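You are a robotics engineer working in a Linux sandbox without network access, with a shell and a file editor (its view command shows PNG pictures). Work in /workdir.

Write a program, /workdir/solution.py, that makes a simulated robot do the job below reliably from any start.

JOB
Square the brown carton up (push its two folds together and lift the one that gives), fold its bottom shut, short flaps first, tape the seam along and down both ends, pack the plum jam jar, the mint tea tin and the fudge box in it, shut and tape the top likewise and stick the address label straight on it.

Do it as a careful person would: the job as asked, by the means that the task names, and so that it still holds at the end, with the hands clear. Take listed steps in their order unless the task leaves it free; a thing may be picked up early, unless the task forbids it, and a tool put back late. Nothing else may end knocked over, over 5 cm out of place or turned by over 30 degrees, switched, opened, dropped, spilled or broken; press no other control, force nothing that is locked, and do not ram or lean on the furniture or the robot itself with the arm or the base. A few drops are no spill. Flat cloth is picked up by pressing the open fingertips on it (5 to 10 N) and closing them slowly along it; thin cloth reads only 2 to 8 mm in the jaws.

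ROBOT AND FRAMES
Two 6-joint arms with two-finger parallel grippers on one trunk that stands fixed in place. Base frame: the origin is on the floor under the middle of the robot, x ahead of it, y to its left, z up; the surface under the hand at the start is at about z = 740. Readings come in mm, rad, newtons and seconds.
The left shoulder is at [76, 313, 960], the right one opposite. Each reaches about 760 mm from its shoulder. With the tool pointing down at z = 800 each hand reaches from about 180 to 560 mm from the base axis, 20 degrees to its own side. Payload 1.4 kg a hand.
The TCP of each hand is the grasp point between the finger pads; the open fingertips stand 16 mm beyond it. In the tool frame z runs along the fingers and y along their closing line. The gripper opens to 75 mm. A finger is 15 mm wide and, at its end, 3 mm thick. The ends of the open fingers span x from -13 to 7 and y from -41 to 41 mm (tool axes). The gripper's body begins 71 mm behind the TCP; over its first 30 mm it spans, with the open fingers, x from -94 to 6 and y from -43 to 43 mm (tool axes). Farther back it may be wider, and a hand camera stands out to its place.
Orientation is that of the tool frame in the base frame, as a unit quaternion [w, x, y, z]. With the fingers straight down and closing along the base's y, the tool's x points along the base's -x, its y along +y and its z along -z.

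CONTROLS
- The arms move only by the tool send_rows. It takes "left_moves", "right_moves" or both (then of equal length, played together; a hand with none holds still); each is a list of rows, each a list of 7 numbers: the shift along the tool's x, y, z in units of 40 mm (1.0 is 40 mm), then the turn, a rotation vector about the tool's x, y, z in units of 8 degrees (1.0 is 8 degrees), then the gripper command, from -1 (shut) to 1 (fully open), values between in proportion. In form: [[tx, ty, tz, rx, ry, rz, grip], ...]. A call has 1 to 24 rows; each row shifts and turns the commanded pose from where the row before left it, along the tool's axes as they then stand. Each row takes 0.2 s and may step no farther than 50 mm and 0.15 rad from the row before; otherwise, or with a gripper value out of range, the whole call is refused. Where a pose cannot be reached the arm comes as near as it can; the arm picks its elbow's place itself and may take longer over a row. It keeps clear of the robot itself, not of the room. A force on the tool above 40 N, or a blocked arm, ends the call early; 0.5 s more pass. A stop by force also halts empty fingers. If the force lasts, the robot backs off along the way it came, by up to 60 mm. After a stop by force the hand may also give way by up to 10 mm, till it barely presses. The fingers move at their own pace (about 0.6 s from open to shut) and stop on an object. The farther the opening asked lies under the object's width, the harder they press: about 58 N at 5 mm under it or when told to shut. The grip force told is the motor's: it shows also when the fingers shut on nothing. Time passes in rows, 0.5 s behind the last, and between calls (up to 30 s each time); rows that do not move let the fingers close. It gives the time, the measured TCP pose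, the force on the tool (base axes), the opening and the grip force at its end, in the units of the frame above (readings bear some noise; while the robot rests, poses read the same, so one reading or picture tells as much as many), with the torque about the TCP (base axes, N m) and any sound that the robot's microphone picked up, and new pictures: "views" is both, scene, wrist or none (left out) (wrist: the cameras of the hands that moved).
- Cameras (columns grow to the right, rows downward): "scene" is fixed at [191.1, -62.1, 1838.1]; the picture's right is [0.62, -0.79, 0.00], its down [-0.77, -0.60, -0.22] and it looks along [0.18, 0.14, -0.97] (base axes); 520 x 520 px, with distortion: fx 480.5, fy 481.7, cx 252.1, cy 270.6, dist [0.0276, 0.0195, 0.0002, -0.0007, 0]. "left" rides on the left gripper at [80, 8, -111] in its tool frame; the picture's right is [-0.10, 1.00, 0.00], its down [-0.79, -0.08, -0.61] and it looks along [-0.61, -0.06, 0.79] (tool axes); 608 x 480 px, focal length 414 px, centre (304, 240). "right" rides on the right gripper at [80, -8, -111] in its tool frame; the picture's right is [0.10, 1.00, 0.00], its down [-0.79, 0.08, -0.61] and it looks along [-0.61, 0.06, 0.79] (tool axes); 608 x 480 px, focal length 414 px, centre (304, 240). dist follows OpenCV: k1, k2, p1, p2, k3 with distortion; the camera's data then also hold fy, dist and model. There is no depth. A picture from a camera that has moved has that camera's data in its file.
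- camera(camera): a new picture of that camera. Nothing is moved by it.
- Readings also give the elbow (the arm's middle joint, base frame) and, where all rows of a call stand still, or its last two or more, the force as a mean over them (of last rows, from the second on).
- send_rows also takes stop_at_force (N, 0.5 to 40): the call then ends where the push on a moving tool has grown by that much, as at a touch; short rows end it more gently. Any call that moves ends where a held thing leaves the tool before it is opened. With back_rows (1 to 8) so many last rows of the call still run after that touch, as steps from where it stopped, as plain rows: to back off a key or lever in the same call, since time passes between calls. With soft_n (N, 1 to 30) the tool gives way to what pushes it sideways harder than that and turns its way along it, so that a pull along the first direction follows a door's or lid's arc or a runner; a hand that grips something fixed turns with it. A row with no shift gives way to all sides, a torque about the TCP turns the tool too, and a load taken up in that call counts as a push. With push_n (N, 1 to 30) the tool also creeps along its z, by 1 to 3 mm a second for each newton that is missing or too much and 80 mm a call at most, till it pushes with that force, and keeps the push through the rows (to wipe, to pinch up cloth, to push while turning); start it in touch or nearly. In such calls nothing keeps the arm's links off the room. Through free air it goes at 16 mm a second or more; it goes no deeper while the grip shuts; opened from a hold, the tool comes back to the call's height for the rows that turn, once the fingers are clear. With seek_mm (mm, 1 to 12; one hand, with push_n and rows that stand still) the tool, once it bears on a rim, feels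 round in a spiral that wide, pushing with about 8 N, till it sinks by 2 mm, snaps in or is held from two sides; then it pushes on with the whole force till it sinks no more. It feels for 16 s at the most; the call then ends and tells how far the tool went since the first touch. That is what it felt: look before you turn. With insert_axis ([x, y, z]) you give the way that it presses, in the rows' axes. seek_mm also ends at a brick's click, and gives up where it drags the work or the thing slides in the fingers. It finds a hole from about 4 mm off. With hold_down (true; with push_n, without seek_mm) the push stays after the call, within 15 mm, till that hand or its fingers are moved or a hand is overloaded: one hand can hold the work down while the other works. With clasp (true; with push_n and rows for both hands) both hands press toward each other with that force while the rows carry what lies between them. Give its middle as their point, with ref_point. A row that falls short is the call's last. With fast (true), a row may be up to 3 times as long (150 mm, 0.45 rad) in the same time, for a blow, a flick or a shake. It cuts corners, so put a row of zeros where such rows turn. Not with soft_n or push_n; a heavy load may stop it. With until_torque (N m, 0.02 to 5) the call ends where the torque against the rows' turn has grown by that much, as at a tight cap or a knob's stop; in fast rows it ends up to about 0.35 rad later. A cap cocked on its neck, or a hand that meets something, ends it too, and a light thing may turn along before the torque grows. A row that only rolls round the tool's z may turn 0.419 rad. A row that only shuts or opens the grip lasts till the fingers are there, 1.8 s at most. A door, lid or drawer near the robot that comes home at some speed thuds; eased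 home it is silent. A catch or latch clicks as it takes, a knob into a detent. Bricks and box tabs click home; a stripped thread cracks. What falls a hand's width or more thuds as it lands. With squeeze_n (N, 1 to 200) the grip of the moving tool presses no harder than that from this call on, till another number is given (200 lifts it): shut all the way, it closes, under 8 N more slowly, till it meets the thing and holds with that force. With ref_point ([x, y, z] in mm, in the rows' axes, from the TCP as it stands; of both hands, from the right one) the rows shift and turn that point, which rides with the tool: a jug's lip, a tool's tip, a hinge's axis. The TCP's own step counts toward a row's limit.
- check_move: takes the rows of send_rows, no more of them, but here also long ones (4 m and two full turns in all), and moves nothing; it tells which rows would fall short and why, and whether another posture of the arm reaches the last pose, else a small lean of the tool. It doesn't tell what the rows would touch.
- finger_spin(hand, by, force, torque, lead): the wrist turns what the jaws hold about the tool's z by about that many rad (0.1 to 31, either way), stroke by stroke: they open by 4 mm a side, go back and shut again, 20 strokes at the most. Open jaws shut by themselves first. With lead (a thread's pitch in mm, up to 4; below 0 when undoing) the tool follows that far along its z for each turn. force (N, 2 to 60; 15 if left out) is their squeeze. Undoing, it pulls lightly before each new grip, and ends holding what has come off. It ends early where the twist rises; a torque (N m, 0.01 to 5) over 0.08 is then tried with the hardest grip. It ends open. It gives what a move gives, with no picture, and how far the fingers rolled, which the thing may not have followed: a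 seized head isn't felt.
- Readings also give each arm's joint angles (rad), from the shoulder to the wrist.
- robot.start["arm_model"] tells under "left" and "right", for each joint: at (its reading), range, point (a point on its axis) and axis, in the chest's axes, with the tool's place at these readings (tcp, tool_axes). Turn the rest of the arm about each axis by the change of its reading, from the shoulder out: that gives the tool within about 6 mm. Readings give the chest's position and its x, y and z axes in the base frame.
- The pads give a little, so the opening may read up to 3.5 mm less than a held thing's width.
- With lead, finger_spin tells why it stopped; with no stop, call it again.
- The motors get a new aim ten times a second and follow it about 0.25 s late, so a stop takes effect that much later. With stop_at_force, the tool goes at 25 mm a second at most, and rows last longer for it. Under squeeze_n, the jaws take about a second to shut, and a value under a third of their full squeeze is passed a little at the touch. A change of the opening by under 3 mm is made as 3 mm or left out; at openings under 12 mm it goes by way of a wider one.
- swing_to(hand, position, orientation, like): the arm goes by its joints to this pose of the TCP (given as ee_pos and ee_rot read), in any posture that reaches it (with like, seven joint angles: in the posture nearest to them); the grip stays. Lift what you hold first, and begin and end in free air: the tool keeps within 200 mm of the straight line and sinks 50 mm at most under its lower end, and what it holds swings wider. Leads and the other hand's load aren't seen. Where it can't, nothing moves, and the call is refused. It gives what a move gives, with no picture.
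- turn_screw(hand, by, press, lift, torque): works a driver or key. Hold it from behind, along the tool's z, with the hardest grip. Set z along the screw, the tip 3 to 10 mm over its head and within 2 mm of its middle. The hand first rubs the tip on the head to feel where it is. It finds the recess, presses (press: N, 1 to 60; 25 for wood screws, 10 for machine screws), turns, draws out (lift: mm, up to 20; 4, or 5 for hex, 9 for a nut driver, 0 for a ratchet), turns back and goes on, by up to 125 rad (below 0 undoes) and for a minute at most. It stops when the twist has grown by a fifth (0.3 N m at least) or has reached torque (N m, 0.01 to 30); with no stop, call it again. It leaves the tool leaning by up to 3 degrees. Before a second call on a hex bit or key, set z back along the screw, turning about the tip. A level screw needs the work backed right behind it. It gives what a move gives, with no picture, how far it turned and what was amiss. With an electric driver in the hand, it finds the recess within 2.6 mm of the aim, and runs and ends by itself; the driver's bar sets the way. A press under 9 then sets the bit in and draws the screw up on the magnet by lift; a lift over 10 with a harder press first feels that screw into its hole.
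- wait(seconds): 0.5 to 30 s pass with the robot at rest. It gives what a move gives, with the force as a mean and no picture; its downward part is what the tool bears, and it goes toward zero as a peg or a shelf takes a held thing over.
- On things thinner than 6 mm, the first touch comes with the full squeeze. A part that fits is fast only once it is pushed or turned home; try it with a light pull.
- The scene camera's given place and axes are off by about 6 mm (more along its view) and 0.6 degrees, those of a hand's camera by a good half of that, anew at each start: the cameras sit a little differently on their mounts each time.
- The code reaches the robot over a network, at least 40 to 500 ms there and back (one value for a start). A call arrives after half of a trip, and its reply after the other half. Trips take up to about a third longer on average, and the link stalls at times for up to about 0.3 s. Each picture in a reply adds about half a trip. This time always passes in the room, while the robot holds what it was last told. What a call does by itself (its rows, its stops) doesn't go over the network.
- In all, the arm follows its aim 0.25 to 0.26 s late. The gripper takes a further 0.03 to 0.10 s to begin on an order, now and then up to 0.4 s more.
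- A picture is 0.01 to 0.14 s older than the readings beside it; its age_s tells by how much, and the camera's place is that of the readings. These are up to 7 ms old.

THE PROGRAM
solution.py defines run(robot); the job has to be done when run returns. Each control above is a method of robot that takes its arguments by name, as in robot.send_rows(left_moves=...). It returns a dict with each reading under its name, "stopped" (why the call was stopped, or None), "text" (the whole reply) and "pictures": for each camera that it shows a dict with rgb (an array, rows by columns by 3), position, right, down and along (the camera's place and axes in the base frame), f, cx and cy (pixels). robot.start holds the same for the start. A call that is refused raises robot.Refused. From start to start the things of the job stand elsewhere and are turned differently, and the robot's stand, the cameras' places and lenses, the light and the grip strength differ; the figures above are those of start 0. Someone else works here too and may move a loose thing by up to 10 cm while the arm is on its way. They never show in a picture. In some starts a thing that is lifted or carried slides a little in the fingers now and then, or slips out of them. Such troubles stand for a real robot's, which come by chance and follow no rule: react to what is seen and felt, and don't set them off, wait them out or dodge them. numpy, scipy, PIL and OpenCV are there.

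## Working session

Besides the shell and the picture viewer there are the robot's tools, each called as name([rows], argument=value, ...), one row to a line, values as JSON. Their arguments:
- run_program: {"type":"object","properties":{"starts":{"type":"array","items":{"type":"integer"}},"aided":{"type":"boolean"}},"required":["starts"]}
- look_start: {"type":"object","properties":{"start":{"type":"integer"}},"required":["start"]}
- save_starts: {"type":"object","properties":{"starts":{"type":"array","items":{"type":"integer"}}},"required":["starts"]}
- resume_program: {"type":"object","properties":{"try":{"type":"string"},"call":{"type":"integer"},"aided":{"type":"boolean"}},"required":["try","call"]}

Start 0 reads:
time_s: 0.0
left_ee_pos: [244.2, 488.0, 973.4]
left_ee_rot: [-0.003, -0.002, 1.0, 0.006]
left_contact_force: [-0.6, 0.3, -0.2]
left_moment: [0.04, -0.04, -0.01]
left_grip_width: 75.1
left_grip_force: 0.0
left_joint angles: [-0.682, 0.087, 0.0, 1.763, 1.29, 1.583, -0.679]
left_elbow: [93.1, 327.0, 1222.9]
right_ee_pos: [279.2, -438.3, 972.1]
right_ee_rot: [-0.001, 0.003, 1.0, -0.007]
right_contact_force: [-0.5, -0.4, 0.2]
right_moment: [-0.02, 0.01, -0.04]
right_grip_width: 75.1
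right_grip_force: 0.0
right_joint angles: [-0.476, 0.091, 0.0, 1.761, 1.283, 1.585, -0.471]
right_elbow: [99.1, -320.0, 1223.1]
chest position: [0.1, 0.0, 960.1]
chest axes: [[1.0, 0.0, 0.0], [0.0, 1.0, 0.0], [0.0, 0.0, 1.0]]
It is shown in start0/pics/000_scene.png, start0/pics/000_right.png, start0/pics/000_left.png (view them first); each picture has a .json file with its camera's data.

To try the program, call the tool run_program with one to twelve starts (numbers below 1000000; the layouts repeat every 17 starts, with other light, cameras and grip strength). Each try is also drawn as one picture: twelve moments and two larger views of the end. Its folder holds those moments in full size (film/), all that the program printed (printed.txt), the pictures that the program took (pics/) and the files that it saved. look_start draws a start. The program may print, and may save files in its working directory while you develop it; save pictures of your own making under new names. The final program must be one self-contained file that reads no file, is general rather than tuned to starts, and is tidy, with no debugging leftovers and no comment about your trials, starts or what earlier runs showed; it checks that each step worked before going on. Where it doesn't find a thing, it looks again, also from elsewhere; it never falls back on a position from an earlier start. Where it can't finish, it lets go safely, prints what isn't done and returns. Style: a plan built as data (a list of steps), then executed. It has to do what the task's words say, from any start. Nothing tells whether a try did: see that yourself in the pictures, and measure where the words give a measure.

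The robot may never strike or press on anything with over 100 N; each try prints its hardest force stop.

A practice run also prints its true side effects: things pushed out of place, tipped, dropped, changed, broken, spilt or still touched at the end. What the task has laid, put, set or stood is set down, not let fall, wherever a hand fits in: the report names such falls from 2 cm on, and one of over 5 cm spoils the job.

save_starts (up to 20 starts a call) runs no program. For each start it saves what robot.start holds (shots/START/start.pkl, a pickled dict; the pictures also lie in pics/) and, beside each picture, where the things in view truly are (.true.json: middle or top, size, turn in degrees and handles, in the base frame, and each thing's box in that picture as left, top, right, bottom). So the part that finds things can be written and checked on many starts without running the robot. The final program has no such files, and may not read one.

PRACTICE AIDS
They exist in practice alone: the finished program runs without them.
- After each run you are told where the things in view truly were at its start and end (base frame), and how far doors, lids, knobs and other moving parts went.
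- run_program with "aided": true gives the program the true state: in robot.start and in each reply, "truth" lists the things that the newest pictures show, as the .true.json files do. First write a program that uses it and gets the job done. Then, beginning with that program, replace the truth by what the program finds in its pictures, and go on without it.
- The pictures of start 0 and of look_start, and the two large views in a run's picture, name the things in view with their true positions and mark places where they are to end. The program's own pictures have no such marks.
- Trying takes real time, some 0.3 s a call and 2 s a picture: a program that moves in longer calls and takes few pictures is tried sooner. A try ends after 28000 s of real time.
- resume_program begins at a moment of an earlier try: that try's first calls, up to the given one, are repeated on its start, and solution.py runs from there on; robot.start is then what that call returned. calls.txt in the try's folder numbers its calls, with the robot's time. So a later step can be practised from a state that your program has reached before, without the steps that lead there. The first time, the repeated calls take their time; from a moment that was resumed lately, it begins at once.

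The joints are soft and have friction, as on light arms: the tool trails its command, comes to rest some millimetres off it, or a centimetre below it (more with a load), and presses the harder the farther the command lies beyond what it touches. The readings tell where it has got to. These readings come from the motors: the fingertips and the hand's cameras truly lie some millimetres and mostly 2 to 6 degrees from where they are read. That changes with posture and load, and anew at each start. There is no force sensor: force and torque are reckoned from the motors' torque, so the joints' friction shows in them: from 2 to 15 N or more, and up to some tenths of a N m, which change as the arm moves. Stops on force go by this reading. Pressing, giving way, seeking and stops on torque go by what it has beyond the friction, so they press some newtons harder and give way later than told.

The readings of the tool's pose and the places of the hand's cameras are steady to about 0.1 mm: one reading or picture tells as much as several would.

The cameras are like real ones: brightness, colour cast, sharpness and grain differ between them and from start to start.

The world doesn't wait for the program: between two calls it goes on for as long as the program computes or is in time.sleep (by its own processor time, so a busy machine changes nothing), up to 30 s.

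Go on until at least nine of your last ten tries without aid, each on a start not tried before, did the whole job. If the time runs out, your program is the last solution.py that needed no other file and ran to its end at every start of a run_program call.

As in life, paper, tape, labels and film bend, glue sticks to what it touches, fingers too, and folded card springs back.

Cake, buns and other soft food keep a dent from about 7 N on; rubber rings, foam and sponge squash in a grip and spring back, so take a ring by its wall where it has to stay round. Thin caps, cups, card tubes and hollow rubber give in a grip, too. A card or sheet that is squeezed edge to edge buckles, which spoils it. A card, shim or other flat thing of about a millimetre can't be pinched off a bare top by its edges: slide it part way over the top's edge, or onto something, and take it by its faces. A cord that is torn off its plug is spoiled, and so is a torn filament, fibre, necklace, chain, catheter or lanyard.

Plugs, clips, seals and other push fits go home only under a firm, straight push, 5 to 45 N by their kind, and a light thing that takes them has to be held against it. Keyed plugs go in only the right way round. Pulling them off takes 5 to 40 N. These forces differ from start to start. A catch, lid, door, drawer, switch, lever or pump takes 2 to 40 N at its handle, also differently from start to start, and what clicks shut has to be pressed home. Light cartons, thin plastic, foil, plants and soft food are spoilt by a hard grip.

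```bash
cd /workdir; ls -laR . | head -100; nproc; free -g; python3 --version
```

```text
.:
total 16
drwxr-xr-x  4 agent agent 4096 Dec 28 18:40 .
drwxr-xr-x 22 root  root  4096 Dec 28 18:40 ..
drwxr-xr-x  2 agent agent 4096 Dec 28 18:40 pics
drwxr-xr-x  3 agent agent 4096 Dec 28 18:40 start0

./pics:
total 8
drwxr-xr-x 2 agent agent 4096 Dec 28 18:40 .
drwxr-xr-x 4 agent agent 4096 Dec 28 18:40 ..

./start0:
total 12
drwxr-xr-x 3 agent agent 4096 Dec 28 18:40 .
drwxr-xr-x 4 agent agent 4096 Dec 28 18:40 ..
drwxr-xr-x 2 agent agent 4096 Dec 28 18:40 pics

./start0/pics:
total 1240
drwxr-xr-x 2 agent agent   4096 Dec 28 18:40 .
drwxr-xr-x 3 agent agent   4096 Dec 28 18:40 ..
-rw-r--r-- 1 agent agent    195 Jan  1  1970 000_left.json
-rw-r--r-- 1 agent agent 413742 Jan  1  1970 000_left.png
-rw-r--r-- 1 agent agent    197 Jan  1  1970 000_right.json
-rw-r--r-- 1 agent agent 371241 Jan  1  1970 000_right.png
-rw-r--r-- 1 agent agent    273 Jan  1  1970 000_scene.json
-rw-r--r-- 1 agent agent 457948 Jan  1  1970 000_scene.png
2
               total        used        free      shared  buff/cache   available
Mem:               3           0           3           0           0           3
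Swap:              0           0           0
Python 3.13.15
```

View /workdir/start0/pics/000_scene.png

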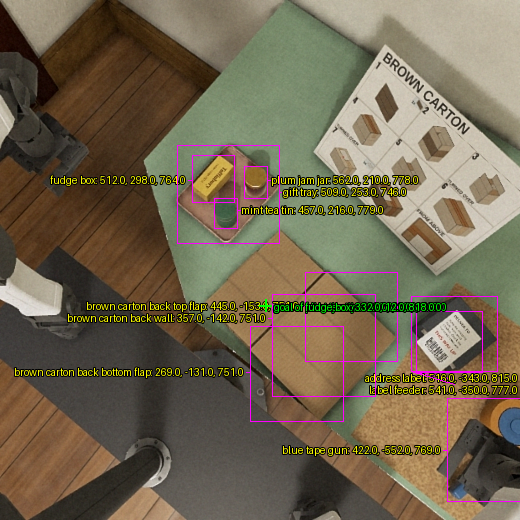

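View /workdir/start0/pics/000_right.png

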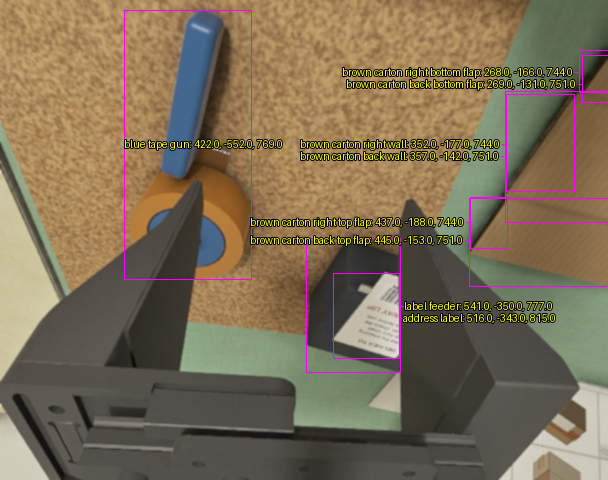

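View /workdir/start0/pics/000_left.png

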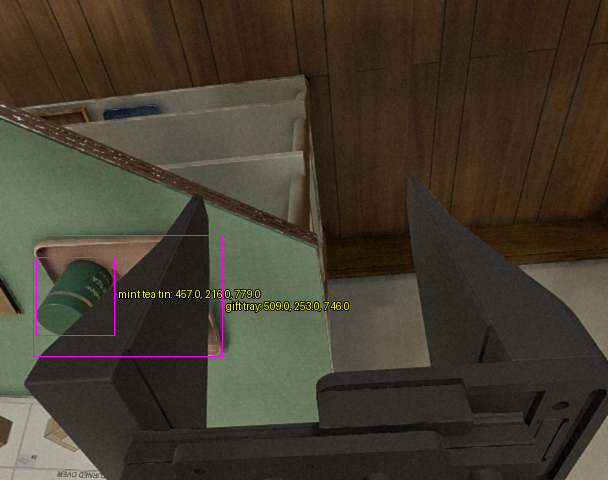

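save_starts(starts=[0,1,2,3,4,5,6,7,8,9,10,11,12,13,14,15,16])

```text
shots/0: start.pkl, pics/000_scene.true.json, pics/000_right.true.json, pics/000_left.true.json
shots/1: start.pkl, pics/000_scene.true.json, pics/000_right.true.json, pics/000_left.true.json
shots/2: start.pkl, pics/000_scene.true.json, pics/000_right.true.json, pics/000_left.true.json
shots/3: start.pkl, pics/000_scene.true.json, pics/000_right.true.json, pics/000_left.true.json
shots/4: start.pkl, pics/000_scene.true.json, pics/000_right.true.json, pics/000_left.true.json
shots/5: start.pkl, pics/000_scene.true.json, pics/000_right.true.json, pics/000_left.true.json
shots/6: start.pkl, pics/000_scene.true.json, pics/000_right.true.json, pics/000_left.true.json
shots/7: start.pkl, pics/000_scene.true.json, pics/000_right.true.json, pics/000_left.true.json
shots/8: start.pkl, pics/000_scene.true.json, pics/000_right.true.json, pics/000_left.true.json
shots/9: start.pkl, pics/000_scene.true.json, pics/000_right.true.json, pics/000_left.true.json
shots/10: start.pkl, pics/000_scene.true.json, pics/000_right.true.json, pics/000_left.true.json
shots/11: start.pkl, pics/000_scene.true.json, pics/000_right.true.json, pics/000_left.true.json
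shots/12: start.pkl, pics/000_scene.true.json, pics/000_right.true.json, pics/000_left.true.json
shots/13: start.pkl, pics/000_scene.true.json, pics/000_right.true.json, pics/000_left.true.json
shots/14: start.pkl, pics/000_scene.true.json, pics/000_right.true.json, pics/000_left.true.json
shots/15: start.pkl, pics/000_scene.true.json, pics/000_right.true.json, pics/000_left.true.json
shots/16: start.pkl, pics/000_scene.true.json, pics/000_right.true.json, pics/000_left.true.json
```

```bash
cd /workdir; cat start0/pics/*.json; echo; ls -R . | head -80; pip list 2>/dev/null
```

```text
{"position": [165.0, 494.6, 1084.1], "right": [0.0941, 0.9955, 0.0111], "down": [0.79, -0.0814, 0.6077], "along": [0.6058, -0.0484, -0.7941], "f": 414.2, "cx": 304.0, "cy": 240.0, "age_s": 0.029}{"position": [199.5, -444.7, 1082.5], "right": [-0.0922, 0.9957, -0.0146], "down": [0.7878, 0.0819, 0.6105], "along": [0.609, 0.0448, -0.7919], "f": 414.2, "cx": 304.0, "cy": 240.0, "age_s": 0.032}{"position": [191.1, -62.1, 1838.1], "right": [0.6169, -0.7871, 0.0], "down": [-0.7673, -0.6014, -0.2225], "along": [0.1751, 0.1373, -0.9749], "f": 480.5, "cx": 252.1, "cy": 270.6, "fy": 481.7, "dist": [0.0276, 0.0195, 0.0002, -0.0007, 0], "model": "radial", "age_s": 0.08}
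.:
pics
shots
start0

./pics:

./shots:
0
1
10
11
12
13
14
15
16
2
3
4
5
6
7
8
9

./shots/0:
pics
start.pkl

./shots/0/pics:
000_left.json
000_left.png
000_left.true.json
000_right.json
000_right.png
000_right.true.json
000_scene.json
000_scene.png
000_scene.true.json

./shots/1:
pics
start.pkl

./shots/1/pics:
000_left.json
000_left.png
000_left.true.json
000_right.json
000_right.png
000_right.true.json
000_scene.json
000_scene.png
000_scene.true.json

./shots/10:
pics
start.pkl

./shots/10/pics:
000_left.json
000_left.png
000_left.true.json
000_right.json
000_right.png
000_right.true.json
000_scene.json
000_scene.png
000_scene.true.json

./shots/11:
pics
start.pkl

./shots/11/pics:
000_left.json
000_left.png
000_left.true.json
000_right.json
```

```bash
cd /workdir; cat shots/0/pics/000_scene.true.json; echo; python3 -c "
import pickle
d=pickle.load(open('shots/0/start.pkl','rb'))
for k,v in d.items():
    if k=='pictures':
        for c,p in v.items(): print(c,{a:(b if a!='rgb' else b.shape) for a,b in p.items()})
    else: print(k,':',v)
"; python3 -c "
import numpy, scipy, cv2, PIL
print(numpy.__version__, scipy.__version__, cv2.__version__, PIL.__version__)
import importlib
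for m in ['matplotlib','mujoco','torch','sklearn','skimage','numba']:
    try: importlib.import_module(m); print(m,'ok')
    except Exception as e: print(m,'no')
"; which gcc g++ cc
```

```text
{"time_s": 0.0, "things": [{"name": "plum jam jar", "centre": [562.0, 210.0, 778.0], "size": [54.0, 54.0, 68.0], "yaw": 177.0, "tilt": 0, "foot_top_z": [744.0, 812.0], "box": [244, 166, 267, 198]}, {"name": "brown carton inside", "top": [332.0, 12.0, 818.0], "size": [208.0, 138.0], "yaw": -97.0}, {"name": "mint tea tin", "centre": [457.0, 216.0, 779.0], "size": [51.0, 51.0, 70.0], "yaw": 177.0, "tilt": 0, "foot_top_z": [744.0, 814.0], "box": [214, 198, 237, 228]}, {"name": "fudge box", "centre": [512.0, 298.0, 764.0], "size": [100.0, 45.0, 40.0], "yaw": 179.0, "tilt": 0, "foot_top_z": [744.0, 784.0], "box": [192, 155, 234, 202]}, {"name": "address label", "centre": [516.0, -343.0, 815.0], "size": [76.0, 114.0, 0.0], "yaw": -106.0, "tilt": 0, "foot_top_z": [814.0, 816.0], "box": [416, 311, 482, 372]}, {"name": "blue tape gun", "centre": [422.0, -552.0, 769.0], "size": [307.0, 125.0, 58.0], "yaw": -15.0, "tilt": 0, "foot_top_z": [740.0, 798.0], "handles": [[327.0, -544.0, 769.0]], "box": [447, 398, 525, 501]}, {"name": "label feeder", "centre": [541.0, -350.0, 777.0], "size": [120.0, 118.0, 75.0], "yaw": -106.0, "tilt": 0, "foot_top_z": [740.0, 815.0], "box": [411, 296, 497, 371]}, {"name": "brown carton right wall", "centre": [352.0, -177.0, 744.0], "moves": "turns", "axis": [-0.99, 0.13, 0.0], "pivot": [362.0, -102.0, 743.0], "now": 2.0, "shut_open": [90.0, 0.0]}, {"name": "brown carton right bottom flap", "centre": [268.0, -166.0, 744.0], "handles": [[242.0, -138.0, 744.0]], "moves": "turns", "axis": [0.13, 0.99, -0.03], "pivot": [306.0, -171.0, 744.0], "now": -0.0, "shut_open":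 [90.0, 0.0]}, {"name": "brown carton right top flap", "centre": [437.0, -188.0, 744.0], "handles": [[466.0, -192.0, 744.0]], "moves": "turns", "axis": [-0.13, -0.99, 0.03], "pivot": [399.0, -183.0, 744.0], "now": -0.0, "shut_open": [90.0, 0.0]}, {"name": "brown carton back wall", "centre": [357.0, -142.0, 751.0], "moves": "turns", "axis": [-0.99, 0.13, 0.0], "pivot": [343.0, -251.0, 749.0], "now": 178.0, "shut_open": [90.0, 0.0], "box": [272, 294, 375, 396]}, {"name": "brown carton back bottom flap", "centre": [269.0, -131.0, 751.0], "handles": [[235.0, -162.0, 751.0]], "moves": "turns", "axis": [-0.13, -0.99, 0.0], "pivot": [307.0, -136.0, 751.0], "now": 0.0, "shut_open": [90.0, 0.0], "box": [250, 326, 343, 421]}, {"name": "brown carton back top flap", "centre": [445.0, -153.0, 751.0], "handles": [[474.0, -157.0, 751.0]], "moves": "turns", "axis": [0.13, 0.99, 0.0], "pivot": [407.0, -149.0, 751.0], "now": 0.0, "shut_open": [90.0, 0.0], "box": [305, 272, 397, 361]}, {"name": "gift tray", "centre": [509.0, 253.0, 746.0], "size": [200.0, 170.0, 12.0], "yaw": 177.0, "tilt": 0, "foot_top_z": [740.0, 752.0], "box": [177, 145, 279, 243]}]}
stopped : None
text : time_s: 0.0
left_ee_pos: [244.2, 488.0, 973.4]
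left_ee_rot: [-0.003, -0.002, 1.0, 0.006]
left_contact_force: [-0.6, 0.3, -0.2]
left_moment: [0.04, -0.04, -0.01]
left_grip_width: 75.1
left_grip_force: 0.0
left_joint angles: [-0.682, 0.087, 0.0, 1.763, 1.29, 1.583, -0.679]
left_elbow: [93.1, 327.0, 1222.9]
right_ee_pos: [279.2, -438.3, 972.1]
right_ee_rot: [-0.001, 0.003, 1.0, -0.007]
right_contact_force: [-0.5, -0.4, 0.2]
right_moment: [-0.02, 0.01, -0.04]
right_grip_width: 75.1
right_grip_force: 0.0
right_joint angles: [-0.476, 0.091, 0.0, 1.761, 1.283, 1.585, -0.471]
right_elbow: [99.1, -320.0, 1223.1]
chest position: [0.1, 0.0, 960.1]
chest axes: [[1.0, 0.0, 0.0], [0.0, 1.0, 0.0], [0.0, 0.0, 1.0]]
time_s : 0.0
left_ee_pos : [244.2, 488.0, 973.4]
left_ee_rot : [-0.003, -0.002, 1.0, 0.006]
left_contact_force : [-0.6, 0.3, -0.2]
left_moment : [0.04, -0.04, -0.01]
left_grip_width : 75.1
left_grip_force : 0.0
left_joint angles : [-0.682, 0.087, 0.0, 1.763, 1.29, 1.583, -0.679]
left_elbow : [93.1, 327.0, 1222.9]
right_ee_pos : [279.2, -438.3, 972.1]
right_ee_rot : [-0.001, 0.003, 1.0, -0.007]
right_contact_force : [-0.5, -0.4, 0.2]
right_moment : [-0.02, 0.01, -0.04]
right_grip_width : 75.1
right_grip_force : 0.0
right_joint angles : [-0.476, 0.091, 0.0, 1.761, 1.283, 1.585, -0.471]
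right_elbow : [99.1, -320.0, 1223.1]
chest position : [0.1, 0.0, 960.1]
chest axes : [[1.0, 0.0, 0.0], [0.0, 1.0, 0.0], [0.0, 0.0, 1.0]]
scene {'position': array([ 191.1,  -62.1, 1838.1]), 'right': array([ 0.6169, -0.7871,  0.    ]), 'down': array([-0.7673, -0.6014, -0.2225]), 'along': array([ 0.1751,  0.1373, -0.9749]), 'f': 480.5, 'cx': 252.1, 'cy': 270.6, 'fy': 481.7, 'dist': array([ 0.0276,  0.0195,  0.0002, -0.0007,  0.    ]), 'model': 'radial', 'age_s': 0.08, 'rgb': (520, 520, 3)}
right {'position': array([ 199.5, -444.7, 1082.5]), 'right': array([-0.0922,  0.9957, -0.0146]), 'down': array([0.7878, 0.0819, 0.6105]), 'along': array([ 0.609 ,  0.0448, -0.7919]), 'f': 414.2, 'cx': 304.0, 'cy': 240.0, 'age_s': 0.032, 'rgb': (480, 608, 3)}
left {'position': array([ 165. ,  494.6, 1084.1]), 'right': array([0.0941, 0.9955, 0.0111]), 'down': array([ 0.79  , -0.0814,  0.6077]), 'along': array([ 0.6058, -0.0484, -0.7941]), 'f': 414.2, 'cx': 304.0, 'cy': 240.0, 'age_s': 0.029, 'rgb': (480, 608, 3)}
arm_model : {'left': {'at': [-0.6826, 0.08674, 0.0, 1.76226, 1.2891, 1.58284, -0.67963], 'range': [[-2.58309, 3.01942], [-1.53589, 2.05949], [0.0, 0.0], [0.03491, 3.05433], [-1.53589, 1.53589], [0.03491, 3.10669], [-2.05949, 2.05949]], 'point': [[60.0, 300.0, -40.9], [75.5, 312.6, 0.0], [75.5, 312.6, 0.0], [93.3, 327.0, 263.0], [288.9, 486.0, 253.4], [319.7, 511.1, 179.6], [288.9, 486.6, 144.1]], 'axis': [[0.0, 0.0, -1.0], [-0.6308, 0.7759, 0.0], [0.0, 0.0, 0.0], [-0.6308, 0.7759, 0.0], [-0.6308, 0.7759, 0.0], [0.7759, 0.6308, 0.0036], [0.0048, -0.0116, 0.9999]], 'slides': [False, False, False, False, False, False, False], 'tcp': [244.2, 488.0, 13.3], 'tool_axes': [[-1.0, -0.003, 0.0048], [-0.0029, 0.9999, 0.0116], [-0.0048, 0.0116, -0.9999]]}, 'right': {'at': [-0.477, 0.09128, 0.0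, 1.76191, 1.28299, 1.58406, -0.47124], 'range': [[-2.58309, 3.01942], [-1.53589, 2.05949], [0.0, 0.0], [0.03491, 3.05433], [-1.53589, 1.53589], [0.03491, 3.10669], [-2.05949, 2.05949]], 'point': [[60.0, -300.0, -40.9], [77.8, -309.2, 0.0], [77.8, -309.2, 0.0], [99.2, -320.2, 262.9], [323.0, -435.9, 252.3], [358.5, -454.2, 178.5], [323.4, -436.6, 143.0]], 'axis': [[0.0, 0.0, 1.0], [0.4591, 0.8884, 0.0], [0.0, 0.0, 0.0], [0.4591, 0.8884, 0.0], [0.4591, 0.8884, 0.0], [-0.8884, 0.4591, -0.0055], [-0.0012, -0.0144, -0.9999]], 'slides': [False, False, False, False, False, False, False], 'tcp': [279.2, -438.3, 12.0], 'tool_axes': [[-1.0, 0.0057, 0.0011], [0.0057, 0.9999, -0.0144], [-0.0012, -0.0144, -0.9999]]}}
2.3.5 1.16.1 4.12.0 12.3.0
matplotlib no
mujoco ok
torch no
sklearn no
skimage no
numba nowhich: no gcc in (/usr/local/sbin:/usr/local/bin:/usr/sbin:/usr/bin:/sbin:/bin)
which: no g++ in (/usr/local/sbin:/usr/local/bin:/usr/sbin:/usr/bin:/sbin:/bin)
which: no cc in (/usr/local/sbin:/usr/local/bin:/usr/sbin:/usr/bin:/sbin:/bin)
```

```bash
cd /workdir; python3 -c "
import pickle, numpy as np, cv2
ims=[]
for s in range(17):
    d=pickle.load(open(f'shots/{s}/start.pkl','rb'))
    im=d['pictures']['scene']['rgb'].copy()
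    print(s, im.shape, d['pictures']['scene']['position'])
    im=cv2.resize(im,(520,520))
    cv2.putText(im,str(s),(10,30),0,1,(255,0,0),2)
    ims.append(im)
ims.append(np.zeros_like(ims[0]))
for k in range(2):
    M=np.vstack([np.hstack(ims[k*9+i*3:k*9+i*3+3]) for i in range(3)])
    cv2.imwrite(f'pics/all{k}.png',M[...,::-1])
"
```

```text
0 (520, 520, 3) [ 191.1  -62.1 1838.1]
1 (520, 520, 3) [  22.9   93.1 1856.9]
2 (520, 520, 3) [ 300.  -501.3 1643.2]
3 (520, 520, 3) [ 140.4  265.5 1808.7]
4 (520, 520, 3) [  38.  -301.4 2121.4]
5 (520, 520, 3) [  82.6  316.5 2119.3]
6 (520, 520, 3) [ 274.3  193.1 1807.2]
7 (520, 520, 3) [ 290.   128.3 1866.6]
8 (520, 520, 3) [ 222.8  280.5 1830.8]
9 (520, 520, 3) [ 107.8  179.8 1811.5]
10 (520, 520, 3) [ 249.4  118.3 1856.7]
11 (520, 520, 3) [ 712.2  434.8 1533.3]
12 (520, 520, 3) [ 210.  -635.7 1489.7]
13 (520, 520, 3) [ 129.2  -87.1 1907.8]
14 (520, 520, 3) [ 180.    68.6 1812.6]
15 (520, 520, 3) [  52.8   84.9 2107.2]
16 (520, 520, 3) [ 214.4   27.9 1853.5]
```

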